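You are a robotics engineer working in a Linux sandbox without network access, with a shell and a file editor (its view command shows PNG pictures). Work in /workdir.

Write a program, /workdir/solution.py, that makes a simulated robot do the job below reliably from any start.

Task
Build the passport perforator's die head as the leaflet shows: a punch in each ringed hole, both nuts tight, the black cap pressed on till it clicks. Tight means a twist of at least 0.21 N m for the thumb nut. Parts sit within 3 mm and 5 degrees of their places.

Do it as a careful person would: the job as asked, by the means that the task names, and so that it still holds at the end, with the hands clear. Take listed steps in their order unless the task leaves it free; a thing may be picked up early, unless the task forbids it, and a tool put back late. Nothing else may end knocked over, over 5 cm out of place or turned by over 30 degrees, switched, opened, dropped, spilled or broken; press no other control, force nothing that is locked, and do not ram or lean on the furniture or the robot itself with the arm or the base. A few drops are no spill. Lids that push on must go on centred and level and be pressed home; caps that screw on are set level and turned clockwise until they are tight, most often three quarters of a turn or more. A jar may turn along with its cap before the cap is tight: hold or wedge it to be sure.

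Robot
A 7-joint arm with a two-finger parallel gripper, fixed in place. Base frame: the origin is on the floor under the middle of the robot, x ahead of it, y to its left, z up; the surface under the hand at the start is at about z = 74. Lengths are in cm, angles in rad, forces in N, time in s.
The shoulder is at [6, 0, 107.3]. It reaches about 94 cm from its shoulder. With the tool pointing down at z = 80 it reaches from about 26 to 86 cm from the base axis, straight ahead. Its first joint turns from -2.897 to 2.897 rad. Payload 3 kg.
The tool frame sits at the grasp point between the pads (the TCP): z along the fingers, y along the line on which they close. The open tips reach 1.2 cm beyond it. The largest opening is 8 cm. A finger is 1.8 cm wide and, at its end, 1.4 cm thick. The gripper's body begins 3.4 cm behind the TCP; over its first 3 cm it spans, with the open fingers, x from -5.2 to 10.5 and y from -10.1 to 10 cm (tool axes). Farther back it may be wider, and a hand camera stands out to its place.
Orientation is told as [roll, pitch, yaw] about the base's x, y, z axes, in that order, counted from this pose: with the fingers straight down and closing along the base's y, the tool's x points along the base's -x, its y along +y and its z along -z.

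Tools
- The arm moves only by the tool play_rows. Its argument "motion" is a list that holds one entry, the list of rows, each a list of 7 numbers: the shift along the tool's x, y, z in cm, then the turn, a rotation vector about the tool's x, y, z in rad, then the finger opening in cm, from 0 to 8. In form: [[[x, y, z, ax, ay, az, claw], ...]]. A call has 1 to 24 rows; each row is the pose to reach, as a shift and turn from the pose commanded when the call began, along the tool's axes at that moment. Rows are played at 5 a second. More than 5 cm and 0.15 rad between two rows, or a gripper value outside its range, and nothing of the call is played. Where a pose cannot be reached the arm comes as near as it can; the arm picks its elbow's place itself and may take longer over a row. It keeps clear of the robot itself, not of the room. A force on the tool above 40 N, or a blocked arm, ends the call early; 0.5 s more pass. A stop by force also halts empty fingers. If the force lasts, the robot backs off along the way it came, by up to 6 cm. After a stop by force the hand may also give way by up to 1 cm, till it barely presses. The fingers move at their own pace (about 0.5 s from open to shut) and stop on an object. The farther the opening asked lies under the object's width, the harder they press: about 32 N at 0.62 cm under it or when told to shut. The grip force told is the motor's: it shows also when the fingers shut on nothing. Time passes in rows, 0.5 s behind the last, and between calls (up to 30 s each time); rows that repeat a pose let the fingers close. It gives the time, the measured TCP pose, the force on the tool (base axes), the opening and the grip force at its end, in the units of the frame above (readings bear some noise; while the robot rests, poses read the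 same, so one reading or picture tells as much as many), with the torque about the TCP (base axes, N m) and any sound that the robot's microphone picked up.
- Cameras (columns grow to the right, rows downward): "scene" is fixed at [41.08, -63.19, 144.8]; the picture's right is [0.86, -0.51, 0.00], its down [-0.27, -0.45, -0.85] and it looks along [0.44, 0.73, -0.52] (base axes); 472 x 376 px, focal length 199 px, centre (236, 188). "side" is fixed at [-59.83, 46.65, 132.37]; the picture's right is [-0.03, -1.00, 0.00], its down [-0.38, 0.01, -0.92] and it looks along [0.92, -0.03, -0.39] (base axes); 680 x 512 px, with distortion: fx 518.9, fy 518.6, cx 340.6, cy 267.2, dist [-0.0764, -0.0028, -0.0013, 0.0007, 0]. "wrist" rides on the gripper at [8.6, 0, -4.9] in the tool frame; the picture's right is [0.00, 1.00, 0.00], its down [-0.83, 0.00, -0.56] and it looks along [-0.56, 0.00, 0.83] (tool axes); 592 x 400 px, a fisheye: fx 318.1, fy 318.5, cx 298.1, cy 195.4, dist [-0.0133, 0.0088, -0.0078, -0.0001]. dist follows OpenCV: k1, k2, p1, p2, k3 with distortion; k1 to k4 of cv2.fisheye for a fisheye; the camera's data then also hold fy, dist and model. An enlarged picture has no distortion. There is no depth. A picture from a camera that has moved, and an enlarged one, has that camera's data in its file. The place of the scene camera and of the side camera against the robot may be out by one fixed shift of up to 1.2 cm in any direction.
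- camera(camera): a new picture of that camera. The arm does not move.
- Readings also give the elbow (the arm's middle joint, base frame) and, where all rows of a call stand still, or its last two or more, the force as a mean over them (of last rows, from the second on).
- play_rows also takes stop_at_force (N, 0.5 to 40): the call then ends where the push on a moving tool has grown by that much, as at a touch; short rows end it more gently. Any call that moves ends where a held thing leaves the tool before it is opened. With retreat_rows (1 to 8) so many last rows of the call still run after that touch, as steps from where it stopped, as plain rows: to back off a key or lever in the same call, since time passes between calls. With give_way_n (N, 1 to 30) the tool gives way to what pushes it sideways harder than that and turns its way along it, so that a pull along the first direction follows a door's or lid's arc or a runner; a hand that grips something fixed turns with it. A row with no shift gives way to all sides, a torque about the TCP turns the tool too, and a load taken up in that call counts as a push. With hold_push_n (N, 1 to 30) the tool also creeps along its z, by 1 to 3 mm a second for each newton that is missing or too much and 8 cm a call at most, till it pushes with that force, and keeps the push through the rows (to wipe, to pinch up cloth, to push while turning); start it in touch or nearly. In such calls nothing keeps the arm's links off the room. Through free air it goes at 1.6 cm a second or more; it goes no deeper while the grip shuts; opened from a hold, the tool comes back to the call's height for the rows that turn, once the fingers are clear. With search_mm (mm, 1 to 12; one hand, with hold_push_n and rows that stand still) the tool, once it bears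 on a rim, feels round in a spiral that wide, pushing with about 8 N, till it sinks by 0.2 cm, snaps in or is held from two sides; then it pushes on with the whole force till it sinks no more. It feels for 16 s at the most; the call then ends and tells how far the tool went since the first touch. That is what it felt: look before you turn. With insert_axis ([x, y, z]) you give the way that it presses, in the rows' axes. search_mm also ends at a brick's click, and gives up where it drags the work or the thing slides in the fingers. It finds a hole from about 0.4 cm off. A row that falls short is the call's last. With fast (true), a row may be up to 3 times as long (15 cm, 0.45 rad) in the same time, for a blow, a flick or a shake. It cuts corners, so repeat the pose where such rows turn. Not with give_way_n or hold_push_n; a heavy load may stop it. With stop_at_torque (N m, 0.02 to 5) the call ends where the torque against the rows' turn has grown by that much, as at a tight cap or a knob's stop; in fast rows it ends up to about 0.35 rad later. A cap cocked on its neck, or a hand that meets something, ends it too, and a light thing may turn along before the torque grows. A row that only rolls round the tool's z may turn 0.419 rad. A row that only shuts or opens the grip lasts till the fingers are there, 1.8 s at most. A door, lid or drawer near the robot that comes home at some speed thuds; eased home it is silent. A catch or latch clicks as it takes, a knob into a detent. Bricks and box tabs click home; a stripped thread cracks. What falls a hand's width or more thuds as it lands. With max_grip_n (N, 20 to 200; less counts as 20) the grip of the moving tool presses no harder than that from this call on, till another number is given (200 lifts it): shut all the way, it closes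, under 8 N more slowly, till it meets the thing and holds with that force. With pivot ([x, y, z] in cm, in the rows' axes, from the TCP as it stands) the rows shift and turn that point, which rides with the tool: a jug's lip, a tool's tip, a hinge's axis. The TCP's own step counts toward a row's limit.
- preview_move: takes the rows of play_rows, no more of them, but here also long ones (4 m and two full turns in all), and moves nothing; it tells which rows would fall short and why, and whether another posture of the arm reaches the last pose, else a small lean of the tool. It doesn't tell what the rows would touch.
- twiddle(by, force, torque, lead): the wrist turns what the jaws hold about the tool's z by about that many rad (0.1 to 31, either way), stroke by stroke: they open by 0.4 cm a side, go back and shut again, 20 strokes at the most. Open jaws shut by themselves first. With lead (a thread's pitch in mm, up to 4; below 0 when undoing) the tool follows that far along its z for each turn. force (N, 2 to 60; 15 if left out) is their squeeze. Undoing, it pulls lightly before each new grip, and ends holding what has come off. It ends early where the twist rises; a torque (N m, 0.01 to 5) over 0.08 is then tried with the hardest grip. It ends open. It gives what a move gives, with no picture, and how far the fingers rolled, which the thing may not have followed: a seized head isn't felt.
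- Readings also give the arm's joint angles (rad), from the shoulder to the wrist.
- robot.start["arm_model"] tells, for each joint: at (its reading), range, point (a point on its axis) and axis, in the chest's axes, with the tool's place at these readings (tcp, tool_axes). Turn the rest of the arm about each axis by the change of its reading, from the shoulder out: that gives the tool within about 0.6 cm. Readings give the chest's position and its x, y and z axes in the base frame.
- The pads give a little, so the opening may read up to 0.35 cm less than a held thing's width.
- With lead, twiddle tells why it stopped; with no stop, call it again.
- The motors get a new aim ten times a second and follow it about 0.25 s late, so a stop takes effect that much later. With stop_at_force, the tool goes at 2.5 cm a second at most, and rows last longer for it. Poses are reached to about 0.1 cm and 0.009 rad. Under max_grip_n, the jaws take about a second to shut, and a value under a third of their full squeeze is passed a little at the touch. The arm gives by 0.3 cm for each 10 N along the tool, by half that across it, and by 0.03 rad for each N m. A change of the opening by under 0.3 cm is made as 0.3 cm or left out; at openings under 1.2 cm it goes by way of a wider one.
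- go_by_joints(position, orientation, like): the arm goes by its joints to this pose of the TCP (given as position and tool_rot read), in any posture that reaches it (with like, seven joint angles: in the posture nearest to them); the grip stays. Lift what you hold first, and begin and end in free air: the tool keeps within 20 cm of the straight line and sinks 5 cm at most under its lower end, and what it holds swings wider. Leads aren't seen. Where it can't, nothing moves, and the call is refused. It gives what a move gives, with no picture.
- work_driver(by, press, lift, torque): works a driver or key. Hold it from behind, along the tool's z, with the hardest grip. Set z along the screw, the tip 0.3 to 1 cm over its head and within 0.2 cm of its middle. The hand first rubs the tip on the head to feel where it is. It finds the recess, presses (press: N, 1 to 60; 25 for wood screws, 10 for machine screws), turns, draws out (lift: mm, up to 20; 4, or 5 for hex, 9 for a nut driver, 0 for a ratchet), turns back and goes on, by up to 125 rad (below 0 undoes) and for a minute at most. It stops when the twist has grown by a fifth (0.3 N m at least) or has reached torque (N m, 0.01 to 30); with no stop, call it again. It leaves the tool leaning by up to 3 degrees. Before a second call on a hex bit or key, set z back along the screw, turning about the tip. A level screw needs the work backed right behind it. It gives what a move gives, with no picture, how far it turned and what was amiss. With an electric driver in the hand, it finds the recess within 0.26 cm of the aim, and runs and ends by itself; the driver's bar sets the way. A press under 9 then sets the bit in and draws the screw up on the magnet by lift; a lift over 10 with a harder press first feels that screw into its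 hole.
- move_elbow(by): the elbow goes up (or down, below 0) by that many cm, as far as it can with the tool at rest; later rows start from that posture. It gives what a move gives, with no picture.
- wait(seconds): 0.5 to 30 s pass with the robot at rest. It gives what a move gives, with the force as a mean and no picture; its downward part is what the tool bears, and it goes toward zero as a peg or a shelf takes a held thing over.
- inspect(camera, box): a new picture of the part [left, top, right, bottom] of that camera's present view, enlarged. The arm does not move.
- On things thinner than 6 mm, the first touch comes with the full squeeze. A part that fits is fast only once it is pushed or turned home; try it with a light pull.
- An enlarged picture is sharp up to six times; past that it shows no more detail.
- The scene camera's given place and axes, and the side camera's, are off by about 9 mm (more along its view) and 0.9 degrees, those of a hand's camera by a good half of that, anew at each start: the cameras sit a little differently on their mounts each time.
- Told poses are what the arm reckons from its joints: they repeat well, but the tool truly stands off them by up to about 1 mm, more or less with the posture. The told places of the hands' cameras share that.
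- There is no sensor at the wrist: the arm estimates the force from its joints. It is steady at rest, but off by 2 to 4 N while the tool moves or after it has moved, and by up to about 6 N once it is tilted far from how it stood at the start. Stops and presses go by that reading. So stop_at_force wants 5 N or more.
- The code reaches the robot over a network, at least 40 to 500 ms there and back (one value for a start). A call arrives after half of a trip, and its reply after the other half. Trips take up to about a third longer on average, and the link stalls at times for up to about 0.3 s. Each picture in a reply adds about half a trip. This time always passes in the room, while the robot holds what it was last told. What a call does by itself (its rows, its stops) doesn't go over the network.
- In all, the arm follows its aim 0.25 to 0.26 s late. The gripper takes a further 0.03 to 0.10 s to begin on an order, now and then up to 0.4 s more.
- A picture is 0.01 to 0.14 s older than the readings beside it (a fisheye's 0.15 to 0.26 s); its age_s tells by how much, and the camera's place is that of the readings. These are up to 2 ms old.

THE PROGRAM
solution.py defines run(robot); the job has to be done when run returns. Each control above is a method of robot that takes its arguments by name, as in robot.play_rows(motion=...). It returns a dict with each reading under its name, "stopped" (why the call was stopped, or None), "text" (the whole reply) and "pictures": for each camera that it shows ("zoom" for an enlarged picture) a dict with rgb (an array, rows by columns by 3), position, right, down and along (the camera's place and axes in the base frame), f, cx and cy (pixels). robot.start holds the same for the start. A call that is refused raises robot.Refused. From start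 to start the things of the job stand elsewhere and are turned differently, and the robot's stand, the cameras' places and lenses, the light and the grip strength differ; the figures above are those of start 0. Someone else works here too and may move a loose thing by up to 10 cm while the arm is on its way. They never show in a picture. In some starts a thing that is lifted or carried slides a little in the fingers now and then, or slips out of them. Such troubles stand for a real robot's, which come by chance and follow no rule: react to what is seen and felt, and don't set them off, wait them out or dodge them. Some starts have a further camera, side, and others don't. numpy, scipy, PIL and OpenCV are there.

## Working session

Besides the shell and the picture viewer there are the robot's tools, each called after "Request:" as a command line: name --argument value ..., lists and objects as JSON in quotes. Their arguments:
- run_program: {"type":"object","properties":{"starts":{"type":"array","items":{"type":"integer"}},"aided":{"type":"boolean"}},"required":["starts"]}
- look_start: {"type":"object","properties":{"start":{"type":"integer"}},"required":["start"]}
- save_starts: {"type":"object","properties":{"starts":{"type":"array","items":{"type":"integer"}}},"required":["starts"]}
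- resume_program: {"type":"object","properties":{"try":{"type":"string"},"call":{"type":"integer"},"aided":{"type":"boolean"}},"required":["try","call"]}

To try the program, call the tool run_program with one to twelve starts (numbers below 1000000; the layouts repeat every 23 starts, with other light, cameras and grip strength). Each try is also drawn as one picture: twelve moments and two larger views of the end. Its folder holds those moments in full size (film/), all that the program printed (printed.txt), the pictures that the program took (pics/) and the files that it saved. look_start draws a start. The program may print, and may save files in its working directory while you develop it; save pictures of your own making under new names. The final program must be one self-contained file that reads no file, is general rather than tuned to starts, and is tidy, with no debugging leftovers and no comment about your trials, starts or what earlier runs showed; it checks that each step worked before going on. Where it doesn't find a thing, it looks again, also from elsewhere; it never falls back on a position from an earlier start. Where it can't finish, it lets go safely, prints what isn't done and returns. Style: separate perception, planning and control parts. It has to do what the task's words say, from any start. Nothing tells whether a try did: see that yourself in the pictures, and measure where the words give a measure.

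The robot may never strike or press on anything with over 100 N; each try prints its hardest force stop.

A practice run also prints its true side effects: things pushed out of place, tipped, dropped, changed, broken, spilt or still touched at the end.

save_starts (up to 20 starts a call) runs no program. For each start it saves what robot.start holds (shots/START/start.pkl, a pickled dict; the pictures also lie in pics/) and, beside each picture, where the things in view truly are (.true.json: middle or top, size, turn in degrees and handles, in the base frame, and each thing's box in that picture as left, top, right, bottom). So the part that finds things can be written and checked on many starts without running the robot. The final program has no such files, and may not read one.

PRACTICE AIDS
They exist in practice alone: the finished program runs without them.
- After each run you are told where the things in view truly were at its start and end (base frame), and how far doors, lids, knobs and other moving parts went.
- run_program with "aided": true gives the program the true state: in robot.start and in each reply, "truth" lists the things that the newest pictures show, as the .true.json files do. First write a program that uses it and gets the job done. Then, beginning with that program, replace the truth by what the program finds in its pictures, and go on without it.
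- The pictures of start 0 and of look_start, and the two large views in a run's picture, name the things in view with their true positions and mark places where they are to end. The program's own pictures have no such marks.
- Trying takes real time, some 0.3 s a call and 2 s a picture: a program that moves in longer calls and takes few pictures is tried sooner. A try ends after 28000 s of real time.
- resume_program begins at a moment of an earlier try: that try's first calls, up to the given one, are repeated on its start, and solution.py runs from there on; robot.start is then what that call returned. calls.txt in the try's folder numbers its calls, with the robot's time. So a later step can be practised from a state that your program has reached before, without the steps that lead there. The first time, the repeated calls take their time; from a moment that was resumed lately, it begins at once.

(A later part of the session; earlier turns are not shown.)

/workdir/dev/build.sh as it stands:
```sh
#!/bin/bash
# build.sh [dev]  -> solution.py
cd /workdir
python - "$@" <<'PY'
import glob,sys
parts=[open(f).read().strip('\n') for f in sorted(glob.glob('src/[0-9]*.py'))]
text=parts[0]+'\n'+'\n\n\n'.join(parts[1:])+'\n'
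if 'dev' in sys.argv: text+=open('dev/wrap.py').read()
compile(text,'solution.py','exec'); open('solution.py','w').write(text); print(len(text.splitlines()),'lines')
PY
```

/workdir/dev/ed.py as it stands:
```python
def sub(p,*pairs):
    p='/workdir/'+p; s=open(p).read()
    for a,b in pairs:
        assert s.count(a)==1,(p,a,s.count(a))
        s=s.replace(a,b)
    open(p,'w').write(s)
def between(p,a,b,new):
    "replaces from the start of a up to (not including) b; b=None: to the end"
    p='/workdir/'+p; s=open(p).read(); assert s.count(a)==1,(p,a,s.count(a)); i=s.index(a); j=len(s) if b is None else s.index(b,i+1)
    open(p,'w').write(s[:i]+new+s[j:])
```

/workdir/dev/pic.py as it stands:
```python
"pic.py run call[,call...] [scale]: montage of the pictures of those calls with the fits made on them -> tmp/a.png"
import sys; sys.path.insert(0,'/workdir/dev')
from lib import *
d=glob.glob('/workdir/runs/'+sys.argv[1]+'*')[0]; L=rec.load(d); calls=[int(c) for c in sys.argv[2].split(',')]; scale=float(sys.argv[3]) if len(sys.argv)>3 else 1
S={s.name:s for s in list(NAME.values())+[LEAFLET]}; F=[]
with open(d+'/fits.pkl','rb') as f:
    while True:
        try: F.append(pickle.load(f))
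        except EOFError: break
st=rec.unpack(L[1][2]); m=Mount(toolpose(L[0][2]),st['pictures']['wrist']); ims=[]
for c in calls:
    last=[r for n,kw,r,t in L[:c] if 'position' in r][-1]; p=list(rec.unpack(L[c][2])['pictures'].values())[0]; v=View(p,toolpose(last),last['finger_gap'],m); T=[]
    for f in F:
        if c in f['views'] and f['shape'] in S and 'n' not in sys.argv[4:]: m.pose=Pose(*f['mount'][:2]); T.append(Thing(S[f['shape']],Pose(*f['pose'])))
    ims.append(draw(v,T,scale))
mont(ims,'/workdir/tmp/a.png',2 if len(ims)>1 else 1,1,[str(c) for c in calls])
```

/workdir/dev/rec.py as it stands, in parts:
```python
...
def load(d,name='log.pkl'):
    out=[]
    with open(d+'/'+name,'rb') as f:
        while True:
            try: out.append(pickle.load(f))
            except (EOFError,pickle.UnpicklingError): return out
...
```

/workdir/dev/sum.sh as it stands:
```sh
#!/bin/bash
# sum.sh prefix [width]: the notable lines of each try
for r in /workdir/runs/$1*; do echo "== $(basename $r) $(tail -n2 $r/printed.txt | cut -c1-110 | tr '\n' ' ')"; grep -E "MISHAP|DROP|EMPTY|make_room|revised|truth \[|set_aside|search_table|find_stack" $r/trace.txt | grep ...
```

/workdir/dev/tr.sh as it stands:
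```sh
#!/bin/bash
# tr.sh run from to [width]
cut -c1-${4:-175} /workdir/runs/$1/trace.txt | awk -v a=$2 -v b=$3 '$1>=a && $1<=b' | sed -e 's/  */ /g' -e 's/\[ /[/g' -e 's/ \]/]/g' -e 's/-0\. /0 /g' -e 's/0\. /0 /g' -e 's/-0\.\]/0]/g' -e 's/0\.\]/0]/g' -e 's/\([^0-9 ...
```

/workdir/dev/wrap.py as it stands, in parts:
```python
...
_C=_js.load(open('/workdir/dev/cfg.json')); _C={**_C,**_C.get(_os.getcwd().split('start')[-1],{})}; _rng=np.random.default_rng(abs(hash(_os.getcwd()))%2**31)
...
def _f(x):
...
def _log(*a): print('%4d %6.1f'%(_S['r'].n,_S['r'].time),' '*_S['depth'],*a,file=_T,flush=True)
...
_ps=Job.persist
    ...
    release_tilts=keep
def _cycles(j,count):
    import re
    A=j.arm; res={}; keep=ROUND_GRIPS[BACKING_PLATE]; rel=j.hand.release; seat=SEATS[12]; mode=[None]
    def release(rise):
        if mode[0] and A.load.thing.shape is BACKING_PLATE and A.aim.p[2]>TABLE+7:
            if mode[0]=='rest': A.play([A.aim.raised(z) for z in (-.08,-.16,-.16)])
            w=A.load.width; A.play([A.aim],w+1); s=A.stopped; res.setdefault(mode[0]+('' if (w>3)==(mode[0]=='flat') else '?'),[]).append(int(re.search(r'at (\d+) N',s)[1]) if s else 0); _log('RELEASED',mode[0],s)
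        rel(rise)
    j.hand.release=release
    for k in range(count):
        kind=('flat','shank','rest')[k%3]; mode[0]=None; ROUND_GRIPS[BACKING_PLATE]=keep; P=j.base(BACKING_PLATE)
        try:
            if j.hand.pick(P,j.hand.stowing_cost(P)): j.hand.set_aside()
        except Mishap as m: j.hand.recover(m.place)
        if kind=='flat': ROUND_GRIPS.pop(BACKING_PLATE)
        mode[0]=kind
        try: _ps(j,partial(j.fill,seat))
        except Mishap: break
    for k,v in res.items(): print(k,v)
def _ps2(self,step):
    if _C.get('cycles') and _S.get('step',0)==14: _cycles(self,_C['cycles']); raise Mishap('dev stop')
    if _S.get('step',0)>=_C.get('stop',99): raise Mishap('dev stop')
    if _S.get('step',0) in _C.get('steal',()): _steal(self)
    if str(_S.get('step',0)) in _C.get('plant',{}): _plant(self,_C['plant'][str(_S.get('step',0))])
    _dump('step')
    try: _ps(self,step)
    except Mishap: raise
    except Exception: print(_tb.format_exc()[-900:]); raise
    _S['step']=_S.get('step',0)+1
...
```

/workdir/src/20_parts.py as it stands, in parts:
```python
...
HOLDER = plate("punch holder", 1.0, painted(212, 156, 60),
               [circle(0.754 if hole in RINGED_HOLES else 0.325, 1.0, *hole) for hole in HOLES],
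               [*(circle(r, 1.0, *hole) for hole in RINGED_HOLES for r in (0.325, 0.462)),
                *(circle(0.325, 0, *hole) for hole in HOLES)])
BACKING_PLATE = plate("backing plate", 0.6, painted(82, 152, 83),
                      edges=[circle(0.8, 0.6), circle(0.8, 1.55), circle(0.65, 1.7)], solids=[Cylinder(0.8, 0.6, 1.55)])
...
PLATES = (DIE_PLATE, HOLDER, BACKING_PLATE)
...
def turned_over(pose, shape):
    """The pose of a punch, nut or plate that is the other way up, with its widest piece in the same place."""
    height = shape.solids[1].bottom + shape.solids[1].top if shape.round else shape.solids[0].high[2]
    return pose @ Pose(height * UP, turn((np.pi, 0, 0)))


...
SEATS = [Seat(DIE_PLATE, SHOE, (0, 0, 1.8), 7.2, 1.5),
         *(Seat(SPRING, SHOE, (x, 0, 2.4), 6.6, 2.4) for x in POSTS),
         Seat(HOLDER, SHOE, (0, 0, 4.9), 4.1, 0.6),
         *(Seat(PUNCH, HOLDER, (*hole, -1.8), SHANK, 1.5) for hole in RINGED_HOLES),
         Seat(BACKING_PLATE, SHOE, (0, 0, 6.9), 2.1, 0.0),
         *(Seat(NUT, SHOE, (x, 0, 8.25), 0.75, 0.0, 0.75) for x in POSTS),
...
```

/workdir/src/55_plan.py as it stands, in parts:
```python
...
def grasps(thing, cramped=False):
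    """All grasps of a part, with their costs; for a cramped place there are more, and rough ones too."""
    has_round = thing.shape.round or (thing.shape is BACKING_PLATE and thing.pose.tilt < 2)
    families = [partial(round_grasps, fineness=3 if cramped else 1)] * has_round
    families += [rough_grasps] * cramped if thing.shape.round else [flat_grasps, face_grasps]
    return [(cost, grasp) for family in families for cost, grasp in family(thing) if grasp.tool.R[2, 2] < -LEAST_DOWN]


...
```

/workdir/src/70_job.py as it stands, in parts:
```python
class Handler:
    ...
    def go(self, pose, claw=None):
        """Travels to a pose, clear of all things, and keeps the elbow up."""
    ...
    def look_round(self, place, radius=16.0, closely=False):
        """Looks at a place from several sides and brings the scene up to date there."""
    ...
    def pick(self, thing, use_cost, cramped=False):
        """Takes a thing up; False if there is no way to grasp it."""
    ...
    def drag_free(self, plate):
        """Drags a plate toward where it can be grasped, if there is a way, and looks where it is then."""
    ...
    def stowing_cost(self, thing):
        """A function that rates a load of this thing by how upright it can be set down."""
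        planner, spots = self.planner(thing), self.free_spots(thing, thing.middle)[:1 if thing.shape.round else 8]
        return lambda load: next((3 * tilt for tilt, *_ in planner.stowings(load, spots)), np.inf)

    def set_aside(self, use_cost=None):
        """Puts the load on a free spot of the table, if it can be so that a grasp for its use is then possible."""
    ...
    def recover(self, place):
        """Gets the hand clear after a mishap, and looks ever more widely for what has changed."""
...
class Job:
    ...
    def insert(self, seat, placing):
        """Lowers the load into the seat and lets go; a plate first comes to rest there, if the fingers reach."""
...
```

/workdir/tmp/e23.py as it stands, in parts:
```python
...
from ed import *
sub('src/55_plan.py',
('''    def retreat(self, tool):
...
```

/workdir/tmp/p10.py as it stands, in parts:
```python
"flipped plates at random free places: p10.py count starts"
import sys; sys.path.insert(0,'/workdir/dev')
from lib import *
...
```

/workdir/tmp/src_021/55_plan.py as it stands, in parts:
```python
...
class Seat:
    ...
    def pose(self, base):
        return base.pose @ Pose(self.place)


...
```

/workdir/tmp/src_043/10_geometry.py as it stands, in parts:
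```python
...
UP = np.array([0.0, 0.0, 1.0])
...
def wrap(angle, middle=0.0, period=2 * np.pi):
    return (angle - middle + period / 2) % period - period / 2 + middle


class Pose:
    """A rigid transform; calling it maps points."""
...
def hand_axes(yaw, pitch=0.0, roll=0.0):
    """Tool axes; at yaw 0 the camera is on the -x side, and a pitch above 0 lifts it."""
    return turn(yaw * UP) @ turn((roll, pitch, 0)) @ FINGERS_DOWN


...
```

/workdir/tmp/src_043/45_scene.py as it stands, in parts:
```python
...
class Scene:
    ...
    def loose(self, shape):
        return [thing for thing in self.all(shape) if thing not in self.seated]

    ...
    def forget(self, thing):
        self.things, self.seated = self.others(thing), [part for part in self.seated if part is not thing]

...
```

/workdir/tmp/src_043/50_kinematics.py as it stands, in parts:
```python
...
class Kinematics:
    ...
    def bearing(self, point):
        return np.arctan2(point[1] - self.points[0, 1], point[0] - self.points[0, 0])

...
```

```bash
cd /workdir && cat > tmp/e24.py <<'EOF'
import sys; sys.path.insert(0,'/workdir/dev')
from ed import *
between('src/55_plan.py','''    has_round = thing''','''    return [(cost, grasp) for family''','''    across = partial(round_grasps, fineness=3 if cramped else 1)
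    if thing.shape.round:
        families = [across, rough_grasps] if cramped else [across]
    elif thing.shape is BACKING_PLATE and thing.pose.tilt < 2:
        families = [across, flat_grasps, face_grasps]
    else:
        families = [flat_grasps, face_grasps]
''')
sub('dev/wrap.py',
('''def _cycles(j,count):''','''def _flip(j,shape):
    "really turns an upright plate over by telling the planner that it lies turned over"
    h,A,sc=j.hand,j.arm,j.scene
    for k in range(4):
        try:
            p=sc.loose(shape)[0]; h.go(Pose(p.middle+14*UP,hand_axes(h.kinematics.bearing(p.middle)+1.5)),8.0); h.look_round(p.middle,10); p=sc.loose(shape)[0]
            if p.pose.tilt>2: return
            keep=p.pose; p.pose=turned_over(keep,shape); h.check_place=lambda t:None; h.track_load=lambda v:True
            try:
                ok=h.pick(p,h.stowing_cost(p))
                if ok: h.set_aside()
            finally: del h.check_place,h.track_load
            if ok: sc.forget(p); _log('DROP flipped',shape.name); h.recover(p.middle); return
            p.pose=keep
            if h.pick(p,h.stowing_cost(p)): h.set_aside()
        except Mishap as m: h.recover(m.place)
def _flips(j,shape,count):
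    h,sc=j.hand,j.scene; seat=next(s for s in SEATS if s.shape is shape)
    for k in range(count):
        _flip(j,shape)
        if k==count-1 and shape is HOLDER: return
        def right():
            while sc.loose(shape)[0].pose.tilt>2:
                p=sc.loose(shape)[0]
                if h.pick(p,h.stowing_cost(p),True): h.set_aside(); h.look_round(p.middle,10); _log('DROP righted',[_f(t) for t in sc.loose(shape)])
                else: h.drag_free(p)
        _ps(j,right)
def _cycles(j,count):'''),
('''    if _C.get('cycles') and''','''    if _C.get('flips') and _S.get('step',0)==1:
        for k,n in _C['flips']: _flips(self,PLATES[k],n)
    if _C.get('cycles') and'''))
EOF
cat dev/ed.py; python tmp/e24.py; sed -n 128,142p src/55_plan.py; export OMP_NUM_THREADS=1 OPENBLAS_NUM_THREADS=1; timeout 500 python tmp/p10.py 2 0 2 3 > tmp/p10a.txt 2>&1 & timeout 500 python tmp/p10.py 2 8 9 12 > tmp/p10b.txt 2>&1; wait; cat tmp/p10a.txt tmp/p10b.txt | sed -e 's/  */ /g' | cut -c1-120
```

```text
def sub(p,*pairs):
    p='/workdir/'+p; s=open(p).read()
    for a,b in pairs:
        assert s.count(a)==1,(p,a,s.count(a))
        s=s.replace(a,b)
    open(p,'w').write(s)
def between(p,a,b,new):
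    "replaces from the start of a up to (not including) b; b=None: to the end"
    p='/workdir/'+p; s=open(p).read(); assert s.count(a)==1,(p,a,s.count(a)); i=s.index(a); j=len(s) if b is None else s.index(b,i+1)
    open(p,'w').write(s[:i]+new+s[j:])

def grasps(thing, cramped=False):
    """All grasps of a part, with their costs; for a cramped place there are more, and rough ones too."""
    across = partial(round_grasps, fineness=3 if cramped else 1)
    if thing.shape.round:
        families = [across, rough_grasps] if cramped else [across]
    elif thing.shape is BACKING_PLATE and thing.pose.tilt < 2:
        families = [across, flat_grasps, face_grasps]
    else:
        families = [flat_grasps, face_grasps]
    return [(cost, grasp) for family in families for cost, grasp in family(thing) if grasp.tool.R[2, 2] < -LEAST_DOWN]


def release_tilts(shape):
    """How a part may be tipped about its x and y when it is let go on the table, and its tilt at rest then."""
 0 pun r51 seat:False 6s 5s w5.6 off 0.5 p0.60 tilt 1.35 drop 0.6 polar [61.92 1.63 81.96 -0.72 -1.19 0. ] q [ 1.3 0.6 0
 0 pun r68 seat:False 4s 4s w5.6 off 0.5 p0.60 tilt 1.35 drop 0.6 polar [42.34 0.96 81.96 -1.44 -1.19 0. ] q [ 0.6 0.5 -
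 0 bac r45 seat:False 10s 19s w5.6 off -1.5 p0.58 tilt 1.35 drop 0.0 polar [54.97 0.56 83.98 -0.37 -1.18 -0.09] q [ 0.4 
 0 bac r61 seat:False 26s 29s w5.6 off -0.5 p0.60 tilt 1.35 drop 0.6 polar [66.2 0.24 81.96 -1.32 -1.19 0.04] q [-0.1 0.
 2 pun r77 seat:False 5s 4s w5.6 off 0.5 p0.60 tilt 1.35 drop 0.6 polar [77.9 0.05 81.96 -0.74 -1.19 0. ] q [-0.2 1. 0.2
 2 pun r51 seat:False 6s 5s w5.6 off 0.5 p0.60 tilt 1.35 drop 0.6 polar [42.37 0.37 81.96 -2.27 -1.19 0. ] q [ 0.1 0.7 -
 2 bac r44 seat:False 5s 6s w5.6 off -0.0 p0.60 tilt 1.35 drop 0.3 polar [41.39 0.97 82.36 -3.14 -1.19 -0. ] q [ 1. 0.8 
 2 bac r51 seat:False 13s 21s w5.6 off -1.5 p0.58 tilt 1.35 drop 0.0 polar [50.25 0.28 83.98 -1.84 -1.18 -0.09] q [-0.1 
 3 pun r47 seat:False 6s 4s w5.6 off -0.5 p0.60 tilt 1.35 drop 0.6 polar [50.34 0.22 81.96 -2.28 -1.19 -0. ] q [-0. 0.9 
 3 pun r64 seat:False 7s 7s w5.6 off 0.5 p0.60 tilt 1.35 drop 0.6 polar [65.91 1.66 81.96 -0.73 -1.19 0. ] q [ 1.4 0.7 0
 3 bac r56 seat:False 29s 34s w5.6 off 0.5 p0.60 tilt 1.35 drop 0.6 polar [69.72 0.05 81.96 -0.9 -1.19 -0.04] q [-0.3 0.
 3 bac r55 seat:False 4s 6s w5.6 off 1.0 p-0.60 tilt 1.35 drop 0.0 polar [69.5 0.13 81.39 -2.41 1.19 0. ] q [ 0.4 0.8 -0
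 8 pun r41 seat:False 7s 5s w5.6 off -0.5 p0.60 tilt 1.35 drop 0.6 polar [49.95 1.48 81.96 -0.71 -1.19 -0. ] q [ 1.2 0.4
 8 pun r40 seat:False 4s 4s w5.6 off -1.0 p-0.60 tilt 1.35 drop 0.0 polar [50.65 0.08 81.34 -0.85 1.19 -0. ] q [ 0.3 0.9
 8 bac r47 seat:False 23s 56s w5.6 off -5.9 p0.73 tilt 1.20 drop 0.0 polar [51.46 1.51 87.72 -1.11 -1.17 -0.14] q [ 1.2 
 8 bac r42 seat:False 27s 23s w5.6 off -0.5 p0.60 tilt 1.35 drop 0.6 polar [42.31 0.67 81.96 -1.28 -1.19 0.04] q [ 0.3 0
 9 pun r62 seat:False 7s 3s w5.6 off 0.5 p0.60 tilt 1.35 drop 0.6 polar [62.23 1.05 81.96 -1.48 -1.19 0. ] q [ 0.7 0.8 0
 9 pun r57 seat:False 5s 3s w5.6 off -0.0 p0.60 tilt 1.35 drop 0.1 polar [62.22 1.04 82.45 -1.49 -1.19 0. ] q [ 0.7 0.8 
 9 bac r56 seat:False 28s 24s w5.6 off -0.5 p0.60 tilt 1.35 drop 0.6 polar [54.24 1.08 81.96 -1.31 -1.19 0.04] q [ 0.7 0
 9 bac r52 seat:False 5s 5s w5.6 off -0.5 p-0.60 tilt 1.35 drop 0.0 polar [54.21 0.69 81.87 1.66 1.19 -0. ] q [0.3 0.7 0
12 pun r56 seat:False 4s 7s w5.6 off 1.9 p0.75 tilt 1.20 drop 0.0 polar [60.14 0.33 83.7 -0.75 -1.19 -0. ] q [ 0. 0.5 0.
12 pun r54 seat:False 7s 7s w5.6 off 0.5 p0.60 tilt 1.35 drop 0.6 polar [44.62 1.26 81.96 -3.14 -1.19 0. ] q [ 1.3 0.9 -
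12 bac r40 seat:False 25s 21s w5.6 off -0.5 p0.60 tilt 1.35 drop 0.6 polar [42.31 0.81 81.96 -1.28 -1.19 0.04] q [ 0.4 0
12 bac r40 seat:False 29s 30s w5.6 off -0.5 p-0.60 tilt 1.35 drop 0.0 polar [42.28 0.99 81.91 1.8 1.19 -0.03] q [ 0.6 0.
```

```bash
cd /workdir && echo '{"flips":[[2,2],[1,2]],"stop":5}' > dev/cfg.json && dev/build.sh dev
```

```text
2649 lines
```

Request:
run_program --starts '[0,2,3,8,12,17]' --aided true

```text
start 0: the program ran to its end; ended at 633 s after 220 calls; force stops 0; side effects: none; picture: runs/044_start0/film.png
truly, at the start (base frame, cm): die shoe middle [41.6, 42.2, 78.5], turned 136.0 degrees; die plate middle [33.6, 30.8, 74.3], turned -66.0 degrees; punch holder middle [18.3, 58.4, 75.5], turned 86.0 degrees; backing plate middle [25.2, 81.6, 75.9], turned -8.0 degrees; die punch middle [65.2, 18.5, 75.9], turned 161.0 degrees; die punch middle [49.4, 53.2, 75.9], turned -46.0 degrees; die punch middle [58.1, 48.2, 75.9], turned 131.0 degrees; die punch middle [69.1, 17.6, 75.9], turned 11.0 degrees; die punch middle [49.4, 25.3, 75.9], turned 96.0 degrees; die punch middle [46.3, 18.9, 75.9], turned 146.0 degrees; die punch middle [82.4, 34.1, 75.9], turned 5.0 degrees; die punch middle [57.0, 42.2, 75.9], turned -122.0 degrees; urethane spring middle [28.5, 50.4, 75.2], turned -178.0 degrees; urethane spring middle [53.9, 36.6, 75.2], turned 28.0 degrees; thumb nut middle [80.7, 28.9, 74.7], turned -3.0 degrees; thumb nut middle [59.2, 23.8, 74.7], turned 130.0 degrees
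truly, at the end (base frame, cm): die shoe middle [41.6, 42.2, 78.5], turned 136.0 degrees; die plate middle [41.6, 42.2, 76.1], turned -45.0 degrees; punch holder middle [41.5, 42.2, 79.4], turned 136.0 degrees; backing plate middle [25.2, 81.6, 75.9], turned -8.0 degrees; die punch middle [65.2, 18.5, 75.9], turned 161.0 degrees; die punch middle [49.4, 53.2, 75.9], turned -46.0 degrees; die punch middle [58.1, 48.2, 75.9], turned 131.0 degrees; die punch middle [69.1, 17.6, 75.9], turned 11.0 degrees; die punch middle [49.4, 25.3, 75.9], turned 96.0 degrees; die punch middle [46.3, 18.9, 75.9], turned 146.0 degrees; die punch middle [82.4, 34.1, 75.9], turned 5.0 degrees; die punch middle [57.0, 42.2, 75.9], turned -122.0 degrees; urethane spring middle [36.5, 47.1, 77.6], turned -163.0 degrees; urethane spring middle [46.6, 37.3, 77.6], turned 40.0 degrees; thumb nut middle [80.7, 28.9, 74.7], turned -3.0 degrees; thumb nut middle [59.2, 23.8, 74.7], turned 130.0 degrees
Stopped: dev stop. Not done: seat a punch (8x), seat a backing plate (1x), seat a thumb nut (2x), run down a thumb nut (2x), tighten a thumb nut (2x), seat a cap (1x), press the cap home (1x).
calls 220 sim 633 real 775 cpu 118 drops 0 MB 215

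start 2: the program ran to its end; ended at 888 s after 341 calls; force stops 0; side effects: none; picture: runs/044_start2/film.png
truly, at the start (base frame, cm): die shoe middle [49.7, 37.4, 78.5], turned -148.0 degrees; die plate middle [20.8, 47.3, 75.1], turned 93.0 degrees; punch holder middle [28.5, 57.5, 75.9], turned -37.0 degrees; backing plate middle [33.7, 64.6, 76.2], turned -37.0 degrees; die punch middle [75.8, 7.2, 75.9], turned -135.0 degrees; die punch middle [49.2, 53.8, 75.9], turned -109.0 degrees; die punch middle [41.3, 43.8, 75.9], turned -17.0 degrees; die punch middle [40.1, 21.2, 75.9], turned -48.0 degrees; die punch middle [78.4, 10.0, 75.9], turned 118.0 degrees; die punch middle [68.9, 33.6, 75.9], turned 27.0 degrees; die punch middle [52.8, 26.2, 75.9], turned -167.0 degrees; die punch middle [61.4, 21.6, 75.9], turned -57.0 degrees; urethane spring middle [58.2, 18.6, 75.2], turned 159.0 degrees; urethane spring middle [52.2, 14.0, 75.2], turned 127.0 degrees; thumb nut middle [58.5, 32.7, 74.7], turned 180.0 degrees; thumb nut middle [65.4, 14.9, 74.7], turned 119.0 degrees
truly, at the end (base frame, cm): die shoe middle [49.7, 37.4, 78.5], turned -148.0 degrees; die plate middle [49.7, 37.3, 76.1], turned 32.0 degrees; punch holder middle [49.8, 37.4, 79.4], turned -148.0 degrees; backing plate middle [1.4, 61.9, 74.8], turned 139.0 degrees; die punch middle [75.8, 7.2, 75.9], turned -135.0 degrees; die punch middle [49.2, 53.8, 75.9], turned -109.0 degrees; die punch middle [41.3, 43.8, 75.9], turned -17.0 degrees; die punch middle [40.1, 21.2, 75.9], turned -48.0 degrees; die punch middle [78.4, 10.0, 75.9], turned 118.0 degrees; die punch middle [68.9, 33.6, 75.9], turned 27.0 degrees; die punch middle [52.8, 26.2, 75.9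], turned -167.0 degrees; die punch middle [61.4, 21.6, 75.9], turned -57.0 degrees; urethane spring middle [43.9, 33.7, 77.6], turned -178.0 degrees; urethane spring middle [55.7, 41.1, 77.6], turned 150.0 degrees; thumb nut middle [58.5, 32.7, 74.7], turned 180.0 degrees; thumb nut middle [65.4, 14.9, 74.7], turned 119.0 degrees
Stopped: dev stop. Not done: seat a punch (8x), seat a backing plate (1x), seat a thumb nut (2x), run down a thumb nut (2x), tighten a thumb nut (2x), seat a cap (1x), press the cap home (1x).
calls 341 sim 888 real 1068 cpu 207 drops 0 MB 223

start 3: the program ran to its end; ended at 694 s after 277 calls; force stops 0; side effects: none; picture: runs/044_start3/film.png
truly, at the start (base frame, cm): die shoe middle [39.7, 35.7, 78.5], turned -116.0 degrees; die plate middle [20.0, 58.4, 75.6], turned -32.0 degrees; punch holder middle [34.4, 48.5, 74.5], turned 56.0 degrees; backing plate middle [27.4, 77.7, 76.2], turned -10.0 degrees; die punch middle [59.4, 45.1, 75.9], turned -123.0 degrees; die punch middle [73.0, 21.9, 75.9], turned 26.0 degrees; die punch middle [80.8, 40.7, 75.9], turned -146.0 degrees; die punch middle [68.8, 18.0, 75.9], turned -40.0 degrees; die punch middle [51.3, 32.6, 75.9], turned -120.0 degrees; die punch middle [67.8, 39.9, 75.9], turned -148.0 degrees; die punch middle [58.1, 21.6, 75.9], turned -96.0 degrees; die punch middle [49.9, 28.0, 75.9], turned -129.0 degrees; urethane spring middle [44.5, 56.9, 75.2], turned -161.0 degrees; urethane spring middle [60.7, 13.2, 75.2], turned 138.0 degrees; thumb nut middle [50.4, 22.1, 74.7], turned 147.0 degrees; thumb nut middle [54.6, 43.8, 74.7], turned -95.0 degrees
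truly, at the end (base frame, cm): die shoe middle [39.7, 35.7, 78.5], turned -116.0 degrees; die plate middle [20.1, 58.4, 75.4], turned -33.0 degrees; punch holder middle [34.8, 50.3, 74.5], turned 60.0 degrees; backing plate middle [8.1, 74.0, 74.8], turned 43.0 degrees; die punch middle [59.4, 45.1, 75.9], turned -123.0 degrees; die punch middle [73.0, 21.9, 75.9], turned 26.0 degrees; die punch middle [80.8, 40.7, 75.9], turned -146.0 degrees; die punch middle [68.8, 18.0, 75.9], turned -40.0 degrees; die punch middle [51.3, 32.6, 75.9], turned -120.0 degrees; die punch middle [67.8, 39.9, 75.9], turned -148.0 degrees; die punch middle [58.1, 21.6, 75.9], turned -96.0 degrees; die punch middle [49.9, 28.0, 75.9], turned -129.0 degrees; urethane spring middle [47.5, 64.8, 75.2], turned 147.0 degrees; urethane spring middle [60.7, 13.2, 75.2], turned 138.0 degrees; thumb nut middle [50.4, 22.1, 74.7], turned 147.0 degrees; thumb nut middle [54.6, 43.8, 74.7], turned -95.0 degrees
Stopped: list index out of range. Not done: seat a die plate (1x), seat a spring (2x), seat a punch holder (1x), seat a punch (8x), seat a backing plate (1x), seat a thumb nut (2x), run down a thumb nut (2x), tighten a thumb nut (2x), seat a cap (1x), press the cap home (1x).
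calls 277 sim 694 real 805 cpu 154 drops 0 MB 207

start 8: the program ran to its end; ended at 942 s after 366 calls; force stops 0; side effects: none; picture: runs/044_start8/film.png
truly, at the start (base frame, cm): die shoe middle [43.3, 38.9, 78.5], turned 132.0 degrees; die plate middle [19.6, 45.2, 75.2], turned 87.0 degrees; punch holder middle [28.6, 59.3, 75.9], turned -56.0 degrees; backing plate middle [31.6, 71.3, 76.1], turned -42.0 degrees; die punch middle [88.8, 26.2, 75.9], turned 168.0 degrees; die punch middle [57.4, 36.2, 75.9], turned -27.0 degrees; die punch middle [58.8, 26.2, 75.9], turned 43.0 degrees; die punch middle [57.0, 41.2, 75.9], turned 91.0 degrees; die punch middle [68.8, 3.5, 75.9], turned 148.0 degrees; die punch middle [45.9, 26.1, 75.9], turned 159.0 degrees; die punch middle [45.1, 16.9, 75.9], turned 86.0 degrees; die punch middle [59.8, 29.7, 75.9], turned -52.0 degrees; urethane spring middle [50.7, 49.6, 75.2], turned 43.0 degrees; urethane spring middle [55.6, 8.9, 75.2], turned -158.0 degrees; thumb nut middle [33.6, 33.7, 74.7], turned -38.0 degrees; thumb nut middle [51.6, 25.6, 74.7], turned -173.0 degrees
truly, at the end (base frame, cm): die shoe middle [43.3, 38.9, 78.5], turned 132.0 degrees; die plate middle [43.3, 38.9, 76.1], turned 131.0 degrees; punch holder middle [43.4, 39.0, 79.4], turned 132.0 degrees; backing plate middle [27.3, 78.5, 74.8], turned -146.0 degrees; die punch middle [88.8, 26.2, 75.9], turned 168.0 degrees; die punch middle [57.4, 36.2, 75.9], turned -27.0 degrees; die punch middle [58.8, 26.2, 75.9], turned 43.0 degrees; die punch middle [57.0, 41.2, 75.9], turned 91.0 degrees; die punch middle [68.8, 3.5, 75.9], turned 148.0 degrees; die punch middle [45.9, 26.1, 75.9], turned 159.0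 degrees; die punch middle [45.1, 16.9, 75.9], turned 86.0 degrees; die punch middle [59.8, 29.7, 75.9], turned -52.0 degrees; urethane spring middle [48.0, 33.7, 77.6], turned 27.0 degrees; urethane spring middle [38.7, 44.1, 77.6], turned -138.0 degrees; thumb nut middle [33.6, 33.7, 74.7], turned -38.0 degrees; thumb nut middle [51.6, 25.6, 74.7], turned -173.0 degrees
Stopped: dev stop. Not done: seat a punch (8x), seat a backing plate (1x), seat a thumb nut (2x), run down a thumb nut (2x), tighten a thumb nut (2x), seat a cap (1x), press the cap home (1x).
calls 366 sim 941 real 1139 cpu 161 drops 0 MB 211

start 12: the program ran to its end; ended at 573 s after 211 calls; force stops 0; side effects: none; picture: runs/044_start12/film.png
truly, at the start (base frame, cm): die shoe middle [39.7, 45.7, 78.5], turned -61.0 degrees; die plate middle [1.6, 59.6, 75.3], turned -177.0 degrees; punch holder middle [10.1, 69.4, 75.9], turned -55.0 degrees; backing plate middle [15.3, 84.2, 75.6], turned -156.0 degrees; die punch middle [25.7, 26.5, 75.9], turned -68.0 degrees; die punch middle [70.4, 37.0, 75.9], turned 76.0 degrees; die punch middle [74.4, 29.5, 75.9], turned 140.0 degrees; die punch middle [18.3, 34.9, 75.9], turned 84.0 degrees; die punch middle [30.0, 37.7, 75.9], turned 152.0 degrees; die punch middle [37.2, 31.1, 75.9], turned -73.0 degrees; die punch middle [22.3, 24.9, 75.9], turned 144.0 degrees; die punch middle [29.4, 28.3, 75.9], turned 106.0 degrees; urethane spring middle [31.9, 22.7, 75.2], turned 9.0 degrees; urethane spring middle [42.8, 30.6, 75.2], turned 161.0 degrees; thumb nut middle [62.1, 33.8, 74.7], turned -60.0 degrees; thumb nut middle [47.0, 14.7, 74.7], turned 75.0 degrees
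truly, at the end (base frame, cm): die shoe middle [39.7, 45.7, 78.5], turned -61.0 degrees; die plate middle [39.8, 45.7, 76.1], turned 119.0 degrees; punch holder middle [39.7, 45.7, 79.4], turned 119.0 degrees; backing plate middle [15.3, 84.3, 75.6], turned -156.0 degrees; die punch middle [25.7, 26.5, 75.9], turned -68.0 degrees; die punch middle [70.4, 37.0, 75.9], turned 76.0 degrees; die punch middle [74.4, 29.5, 75.9], turned 140.0 degrees; die punch middle [18.3, 34.9, 75.9], turned 84.0 degrees; die punch middle [30.0, 37.7, 75.9], turned 152.0 degrees; die punch middle [37.2, 31.1, 75.9], turned -73.0 degrees; die punch middle [22.3, 24.9, 75.9], turned 144.0 degrees; die punch middle [29.4, 28.3, 75.9], turned 106.0 degrees; urethane spring middle [36.3, 51.9, 77.6], turned 33.0 degrees; urethane spring middle [43.0, 39.6, 77.6], turned -179.0 degrees; thumb nut middle [62.1, 33.8, 74.7], turned -60.0 degrees; thumb nut middle [47.0, 14.7, 74.7], turned 75.0 degrees
Stopped: dev stop. Not done: seat a punch (8x), seat a backing plate (1x), seat a thumb nut (2x), run down a thumb nut (2x), tighten a thumb nut (2x), seat a cap (1x), press the cap home (1x).
calls 211 sim 573 real 712 cpu 132 drops 0 MB 208

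start 17: the program ran to its end; ended at 67 s after 37 calls; force stops 0; side effects: none; picture: runs/044_start17/film.png
truly, at the start (base frame, cm): die shoe middle [34.9, 51.7, 78.5], turned -46.0 degrees; die plate middle [10.0, 56.7, 75.1], turned 22.0 degrees; punch holder middle [20.0, 44.8, 74.5], turned 57.0 degrees; backing plate middle [1.8, 76.5, 75.9], turned -39.0 degrees; die punch middle [61.7, 28.2, 75.9], turned -37.0 degrees; die punch middle [40.2, 56.5, 75.9], turned 32.0 degrees; die punch middle [59.0, 46.0, 75.9], turned 59.0 degrees; die punch middle [21.4, 69.1, 75.9], turned -48.0 degrees; die punch middle [55.0, 24.3, 75.9], turned -157.0 degrees; die punch middle [73.8, 35.8, 75.9], turned -83.0 degrees; die punch middle [50.5, 26.0, 75.9], turned -79.0 degrees; die punch middle [40.6, 39.7, 75.9], turned -8.0 degrees; urethane spring middle [43.0, 20.0, 75.2], turned 11.0 degrees; urethane spring middle [44.1, 29.8, 75.2], turned -125.0 degrees; thumb nut middle [31.6, 31.5, 74.7], turned 24.0 degrees; thumb nut middle [28.9, 40.7, 74.7], turned -88.0 degrees
truly, at the end (base frame, cm): die shoe middle [34.9, 51.7, 78.5], turned -46.0 degrees; die plate middle [10.0, 56.7, 75.1], turned 22.0 degrees; punch holder middle [20.0, 44.8, 74.5], turned 57.0 degrees; backing plate middle [1.8, 76.5, 75.9], turned -39.0 degrees; die punch middle [61.7, 28.2, 75.9], turned -37.0 degrees; die punch middle [40.2, 56.5, 75.9], turned 32.0 degrees; die punch middle [59.0, 46.0, 75.9], turned 59.0 degrees; die punch middle [21.4, 69.1, 75.9], turned -48.0 degrees; die punch middle [55.0, 24.3, 75.9], turned -157.0 degrees; die punch middle [73.8, 35.8, 75.9], turned -83.0 degrees; die punch middle [50.5, 26.0, 75.9], turned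 -79.0 degrees; die punch middle [40.6, 39.7, 75.9], turned -8.0 degrees; urethane spring middle [43.0, 20.0, 75.2], turned 11.0 degrees; urethane spring middle [44.1, 29.8, 75.2], turned -125.0 degrees; thumb nut middle [31.6, 31.5, 74.7], turned 24.0 degrees; thumb nut middle [28.9, 40.7, 74.7], turned -88.0 degrees
Stopped: list index out of range. Not done: seat a die plate (1x), seat a spring (2x), seat a punch holder (1x), seat a punch (8x), seat a backing plate (1x), seat a thumb nut (2x), run down a thumb nut (2x), tighten a thumb nut (2x), seat a cap (1x), press the cap home (1x).
calls 37 sim 67 real 179 cpu 46 drops 0 MB 262
```

```bash
cd /workdir && dev/sum.sh 044 150 30; for s in 3 17; do tail -12 runs/044_start$s/printed.txt | cut -c1-150 | head -9; done
```

```text
== 044_start0 Stopped: dev stop. Not done: seat a punch (8x), seat a backing plate (1x), seat a thumb nut (2x), run down a t calls 220 sim 633 real 775 cpu 118 drops 0 MB 215 
41 MISHAP the arm doesn't get there
45 MISHAP the arm doesn't get there
49 MISHAP the arm doesn't get there
53 MISHAP the arm doesn't get there
57 MISHAP the arm doesn't get there
61 MISHAP the arm doesn't get there
65 MISHAP the arm doesn't get there
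69 MISHAP the arm doesn't get there
81 new
87 > set_aside
93 DROP flipped punch holder
104 new punch holder@[6.79 58.72 74.03] err [-0.01 0.02 0.03]
116 new
122 > set_aside
130 DROP flipped punch holder
140 new punch holder@[4.99 59.7 73.99] err [-0.01 -0. -0.01]
== 044_start12 Stopped: dev stop. Not done: seat a punch (8x), seat a backing plate (1x), seat a thumb nut (2x), run down a t calls 211 sim 573 real 712 cpu 132 drops 0 MB 208 
41 MISHAP the arm doesn't get there
45 MISHAP the arm doesn't get there
49 MISHAP the arm doesn't get there
53 MISHAP the arm doesn't get there
57 MISHAP the arm doesn't get there
61 MISHAP the arm doesn't get there
65 MISHAP the arm doesn't get there
69 MISHAP the arm doesn't get there
79 new
87 > set_aside
94 DROP flipped punch holder
103 new punch holder@[16.93 53.86 73.92] err [-0.08 0.06 -0.08]
115 new
121 > set_aside
127 DROP flipped punch holder
136 new punch holder@[15.02 51.91 73.91] err [0.02 0.11 -0.09]
== 044_start17 Stopped: list index out of range. Not done: seat a die plate (1x), seat a spring (2x), seat a punch holder (1x calls 37 sim 67 real 179 cpu 46 drops 0 MB 262 
== 044_start2 Stopped: dev stop. Not done: seat a punch (8x), seat a backing plate (1x), seat a thumb nut (2x), run down a t calls 341 sim 888 real 1068 cpu 207 drops 0 MB 223 
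48 new
55 > set_aside
61 DROP flipped backing plate
72 new backing plate@[7.71 67.97 75.67]T3.13 err [0.01 -0.04 0.1]
79 > set_aside
95 new
95 DROP righted ['backing plate@[12.22 66.23 74.5]T3.11']
102 > set_aside
103 MISHAP there is no free spot for the backing plate
104 MISHAP the backing plate slipped out of the fingers
115 new backing plate@[15.91 66.72 73.9] err [0.01 0.02 -0.13]
125 new
132 > set_aside
141 DROP flipped backing plate
152 new backing plate@[5.5 65.3 75.66]T3.14 err [0. 0. 0.09]
160 > set_aside
178 new
178 DROP righted ['backing plate@[1.86 61.76 74.51]T3.14']
185 > set_aside
200 new
200 DROP righted ['backing plate@[1.37 61.89 73.94]']
212 new
219 > set_aside
224 DROP flipped punch holder
233 new punch holder@[58.9 1.4 73.99] err [0. -0. -0.01]
245 new
251 > set_aside
257 DROP flipped punch holder
266 new punch holder@[58.2 3.09 74.01] err [0. -0.01 0.01]
== 044_start3 Stopped: list index out of range. Not done: seat a die plate (1x), seat a spring (2x), seat a punch holder (1x calls 277 sim 694 real 805 cpu 154 drops 0 MB 207 
50 new
57 > set_aside
73 new
80 > set_aside
96 new
103 > set_aside
119 new
126 > set_aside
142 new
149 > set_aside
165 new
172 > set_aside
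188 new
195 > set_aside
211 new
218 > set_aside
234 new
240 > set_aside
242 MISHAP the punch holder slipped out of the fingers
252 revised: gone spring@[44.47 56.93 74.] | new punch holder@[38.99 49.2 74.92]T0.33 err [-0.05 -0.02 -0.01] spring@[47.53 64.78 74.] err [0.03 -0.02
262 new
268 > set_aside
269 MISHAP there is no free spot for the punch holder
271 > set_aside
== 044_start8 Stopped: dev stop. Not done: seat a punch (8x), seat a backing plate (1x), seat a thumb nut (2x), run down a t calls 366 sim 941 real 1139 cpu 161 drops 0 MB 211 
49 new
57 > set_aside
64 DROP flipped backing plate
75 new backing plate@[20.1 76.45 75.6]T3.12 err [0.01 0.04 -0.08]
83 > set_aside
100 new
100 DROP righted ['backing plate@[19.45 72.75 75.66]T3.13']
111 > set_aside
127 new
127 DROP righted ['backing plate@[19.72 72.6 74.54]T3.11']
141 new
157 new
173 new
189 revised: gone backing plate@[20.61 73.72 74.41]T3.10 | new backing plate@[27.34 78.5 73.94] err [0.03 0.01 -0.09]
192 MISHAP the arm doesn't get there
196 MISHAP the arm doesn't get there
200 MISHAP the arm doesn't get there
204 MISHAP the arm doesn't get there
215 new
222 > set_aside
228 DROP flipped punch holder
238 new punch holder@[80.35 3.11 73.96] err [0.05 0.01 -0.04]
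248 new
254 > set_aside
263 DROP flipped punch holder
274 new punch holder@[80.86 3.75 74.01] err [0.06 0.05 0.01]
352 MISHAP the punch holder doesn't go home
Stopped: list index out of range. Not done: seat a die plate (1x), seat a spring (2x), seat a punch holder (1x), seat a punch (8x), seat a backing pla
calls 277 sim 694 real 805 cpu 154 drops 0 MB 207
Stopped: list index out of range. Not done: seat a die plate (1x), seat a spring (2x), seat a punch holder (1x), seat a punch (8x), seat a backing pla
calls 37 sim 67 real 179 cpu 46 drops 0 MB 262
```

```bash
cd /workdir && export OMP_NUM_THREADS=1 OPENBLAS_NUM_THREADS=1; grep scene runs/044_start17/trace.txt | cut -c1-400; dev/tr.sh 044_start2 72 116 170 | grep -v " chk \| went\| swung"; timeout 100 python dev/pic.py 044_start0 88,96,98,104 1 n
```

```text
  35   34.1  scene 19 missing ['backing plate'] die shoe@[35.04 51.74 74.  ] punch block@[57.   39.11 74.  ] spring@[44.18 29.78 74.  ] spring@[43.02 19.99 74.  ] cap@[39.25 33.58 74.  ] leaflet@[34.32 68.77 74.  ]T0.52 punch holder@[20.07 44.84 73.98] die plate@[10.09 56.78 74.97]T0.15 plate rest@[ 8.33 69.58 74.  ] thumb nut@[29.03 40.66 74.  ] thumb nut@[31.65 31.53 74.  ] punch@[55.07 24.24 74
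 72 163.2 revised: gone | new backing plate@[7.71 67.97 75.67]T3.13 err [.01 -.04 .1] | missing []
 72 163.2 > pick backing plate@[7.71 67.97 75.67]T3.13 . True
 74 180.6 fit backing plate .92 d [.12 -.02 -.04] [.02 0 0] err [.13 -.05 .05]
 74 180.6 > take backing plate@[7.84 67.95 75.63]T3.14 w5.6 [7.84 67.95 76.66]/[.03 -.6 0]
 76 195.0 feel e [.04 .03 .02] 
 77 196.5 fingers .0 5.57
 78 199.1 feel e [-.08 -.05 -.04] 
 79 200.4 > set_aside
 80 200.4 load backing plate .73 d [-.12 .02 .04] [0 0 0] err [-.03 -.03 .01]
 80 200.4 load backing plate .73 d [-.13 .01 .04] [0 0 0] err [-.04 -.06 .01]
 80 200.4 load backing plate .73 d [-.13 .02 .04] [0 0 0] err [-.04 -.02 .01]
 83 217.1 feel e [.02 .08 .04] 
 83 217.1 > release [-7.87 -6.53 4.05]
 84 218.2 fingers 6.6 6.58
 85 220.0 > look_round [11.72 65.75 74.78] 10
 95 239.7 fit backing plate .42 d [.51 .48 .5] [2.38 2. 0] err [-3.16 -2.59 -1.07]
 95 239.7 revised: gone | new | missing []
 95 239.7 DROP righted ['backing plate@[12.22 66.23 74.5]T3.11']
 95 239.7 > pick backing plate@[12.22 66.23 74.5]T3.11 . True
 97 246.6 fit backing plate .44 d [-.05 -.08 .1] [.01 0 0] err [-3.2 -2.66 -.97]
 97 246.6 > take backing plate@[12.18 66.15 74.61]T3.11 w5.6 [12.53 66.49 75.75]/[.7 .59 -.03]
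 99 257.4 feel e [-.02 -.01 -.01] 
 100 258.9 fingers .0 5.57
 101 261.4 feel e [.01 .11 -.01] 
 102 262.6 > set_aside
 103 262.6 load backing plate .04 d [-.07 -.05 .01] [-.01 .02 0] err [-3.19 -2.25 1.12]
 103 262.6 load backing plate .06 d [-.06 .06 .05] [-.01 .06 -.03] err [-3.22 -2.13 1.17]
 103 262.6 load backing plate .42 d [.43 .37 -.32] [-.34 .4 -.01] err [-2.97 -2.07 .9]
 103 262.6 MISHAP there is no free spot for the backing plate
 103 262.6 > recover None
 104 263.9 MISHAP the backing plate slipped out of the fingers
 104 263.9 > recover None
 105 264.7 fingers 1.0 .99
 106 265.7 > look_round [12.55 66.52 82.34]
 115 283.2 fit punch holder .67 d [.07 .04 -.02] [.01 -.01 0] err [0 .03 -.03]
 115 283.2 fit plate rest .64 d [-.03 -.07 0] [0 0 0] err 
 115 283.2 revised: gone | new backing plate@[15.91 66.72 73.9] err [.01 .02 -.13] | missing []
 116 293.4 > look_round [15.91 66.72 74.67] 10Traceback (most recent call last):
  File "/workdir/dev/pic.py", line 12, in <module>
    last=[r for n,kw,r,t in L[:c] if 'position' in r][-1]; p=list(rec.unpack(L[c][2])['pictures'].values())[0]; v=View(p,toolpose(last),last['finger_gap'],m); T=[]
                                                             ~~~~~~~~~~~~~~~~~~~~~~~~~~~~~~~~~~~~~~~~~~~~~~^^^
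IndexError: list index out of range
```

```bash
cd /workdir && export OMP_NUM_THREADS=1 OPENBLAS_NUM_THREADS=1; dev/tr.sh 044_start0 81 104 170 | grep -v " chk \| swung"; awk '$1>=85 && $1<=104 && $4=="camera"{printf "%s ",$1}' runs/044_start0/calls.txt; python - <<'EOF'
import sys; sys.path.insert(0,'dev')
import rec
L=rec.load('runs/044_start0')
for c in (81,88,97,104):
    for k in range(c,c+3):
        t=[x for x in (L[k][2].get('truth') or []) if x['name']=='punch holder']
        if t: print(k,{a:b for a,b in t[0].items() if a not in('box','handles')}); break
EOF
```

```text
 81 246.7 fit punch holder .85 d [.03 .02 -.14] [0 0 0] err [.01 -.03 -.09]
 81 246.7 fit plate rest .68 d [-.03 -.07 0] [0 0 0] err 
 81 246.7 revised: gone | new | missing []
 81 246.7 > pick punch holder@[18.21 58.37 75.9]T2.94 .
 82 266.1 went [18.08 58.42 82.55]/[1.44 .59 -.21] e [-.01 .04 .03] q [-.11 1.44 -.13 .03]
 82 266.1 > take punch holder@[18.21 58.37 75.9]T2.94 w5.6 [18.09 58.38 76.52]/[1.44 .59 -.21]
 84 285.2 feel e [0 0 -.01] 
 85 286.4 fingers .0 5.58
 86 289.0 feel e [-.01 -.02 0] 
 87 290.4 > set_aside
 90 297.8 went [3.64 61.83 88.59]/[2.33 -1.19 0] e [-.01 -.08 .02] q [1.16 2.3 -.43 -1.19]
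 91 303.3 feel e [.02 -.01 -.02] 
 91 303.3 > release [7.04 -7.4 4.09]
 92 304.5 fingers 6.6 6.6
 93 306.5 DROP flipped punch holder
 93 306.5 > recover [7.41 57.99 74.5]
 94 308.0 > look_round [7.41 57.99 74.5]
 97 319.5 went [7.13 56.42 93.75]/[-1.74 .45 0] e [-.02 -.03 -.01] q [.04 2.44 -.42 -2.64]
 99 324.2 went [10.54 57.76 93.56]/[3.05 .19 0] e [.02 .06 0] q [-.13 2.08 -.22 -1.36]
 101 328.7 went [7.31 54. 93.34]/[1.55 .14 0] e [0 .06 -.04] q [-.23 2.12 .06 -.04]
 103 333.3 went [5.24 57.69 93.69]/[.14 .25 0] e [.01 .02 0] q [-.3 2.05 .42 1.1]
 104 333.3 fit plate rest .69 d [.04 .05 0] [0 0 0] err 
 104 333.3 revised: gone | new punch holder@[6.79 58.72 74.03] err [-.01 .02 .03] | missing []
88 98 100 102 104 81 {'name': 'punch holder', 'centre': [18.3, 58.4, 75.5], 'size': [16.6, 5.6, 1.0], 'yaw': 86.0, 'tilt': 12, 'foot_top_z': [74.4, 76.6]}
88 {'name': 'punch holder', 'centre': [18.3, 58.4, 81.5], 'size': [16.6, 5.6, 1.0], 'yaw': 86.0, 'tilt': 12, 'foot_top_z': [80.4, 82.6]}
97 {'name': 'punch holder', 'centre': [6.8, 58.7, 74.5], 'size': [16.6, 5.6, 1.0], 'yaw': -46.0, 'tilt': 180, 'foot_top_z': [74.0, 75.0]}
104 {'name': 'punch holder', 'centre': [6.8, 58.7, 74.5], 'size': [16.6, 5.6, 1.0], 'yaw': -46.0, 'tilt': 180, 'foot_top_z': [74.0, 75.0]}
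```

```bash
cd /workdir && export OMP_NUM_THREADS=1 OPENBLAS_NUM_THREADS=1; timeout 100 python dev/pic.py 044_start0 88,102 1 n
```

```text
(no output)
```

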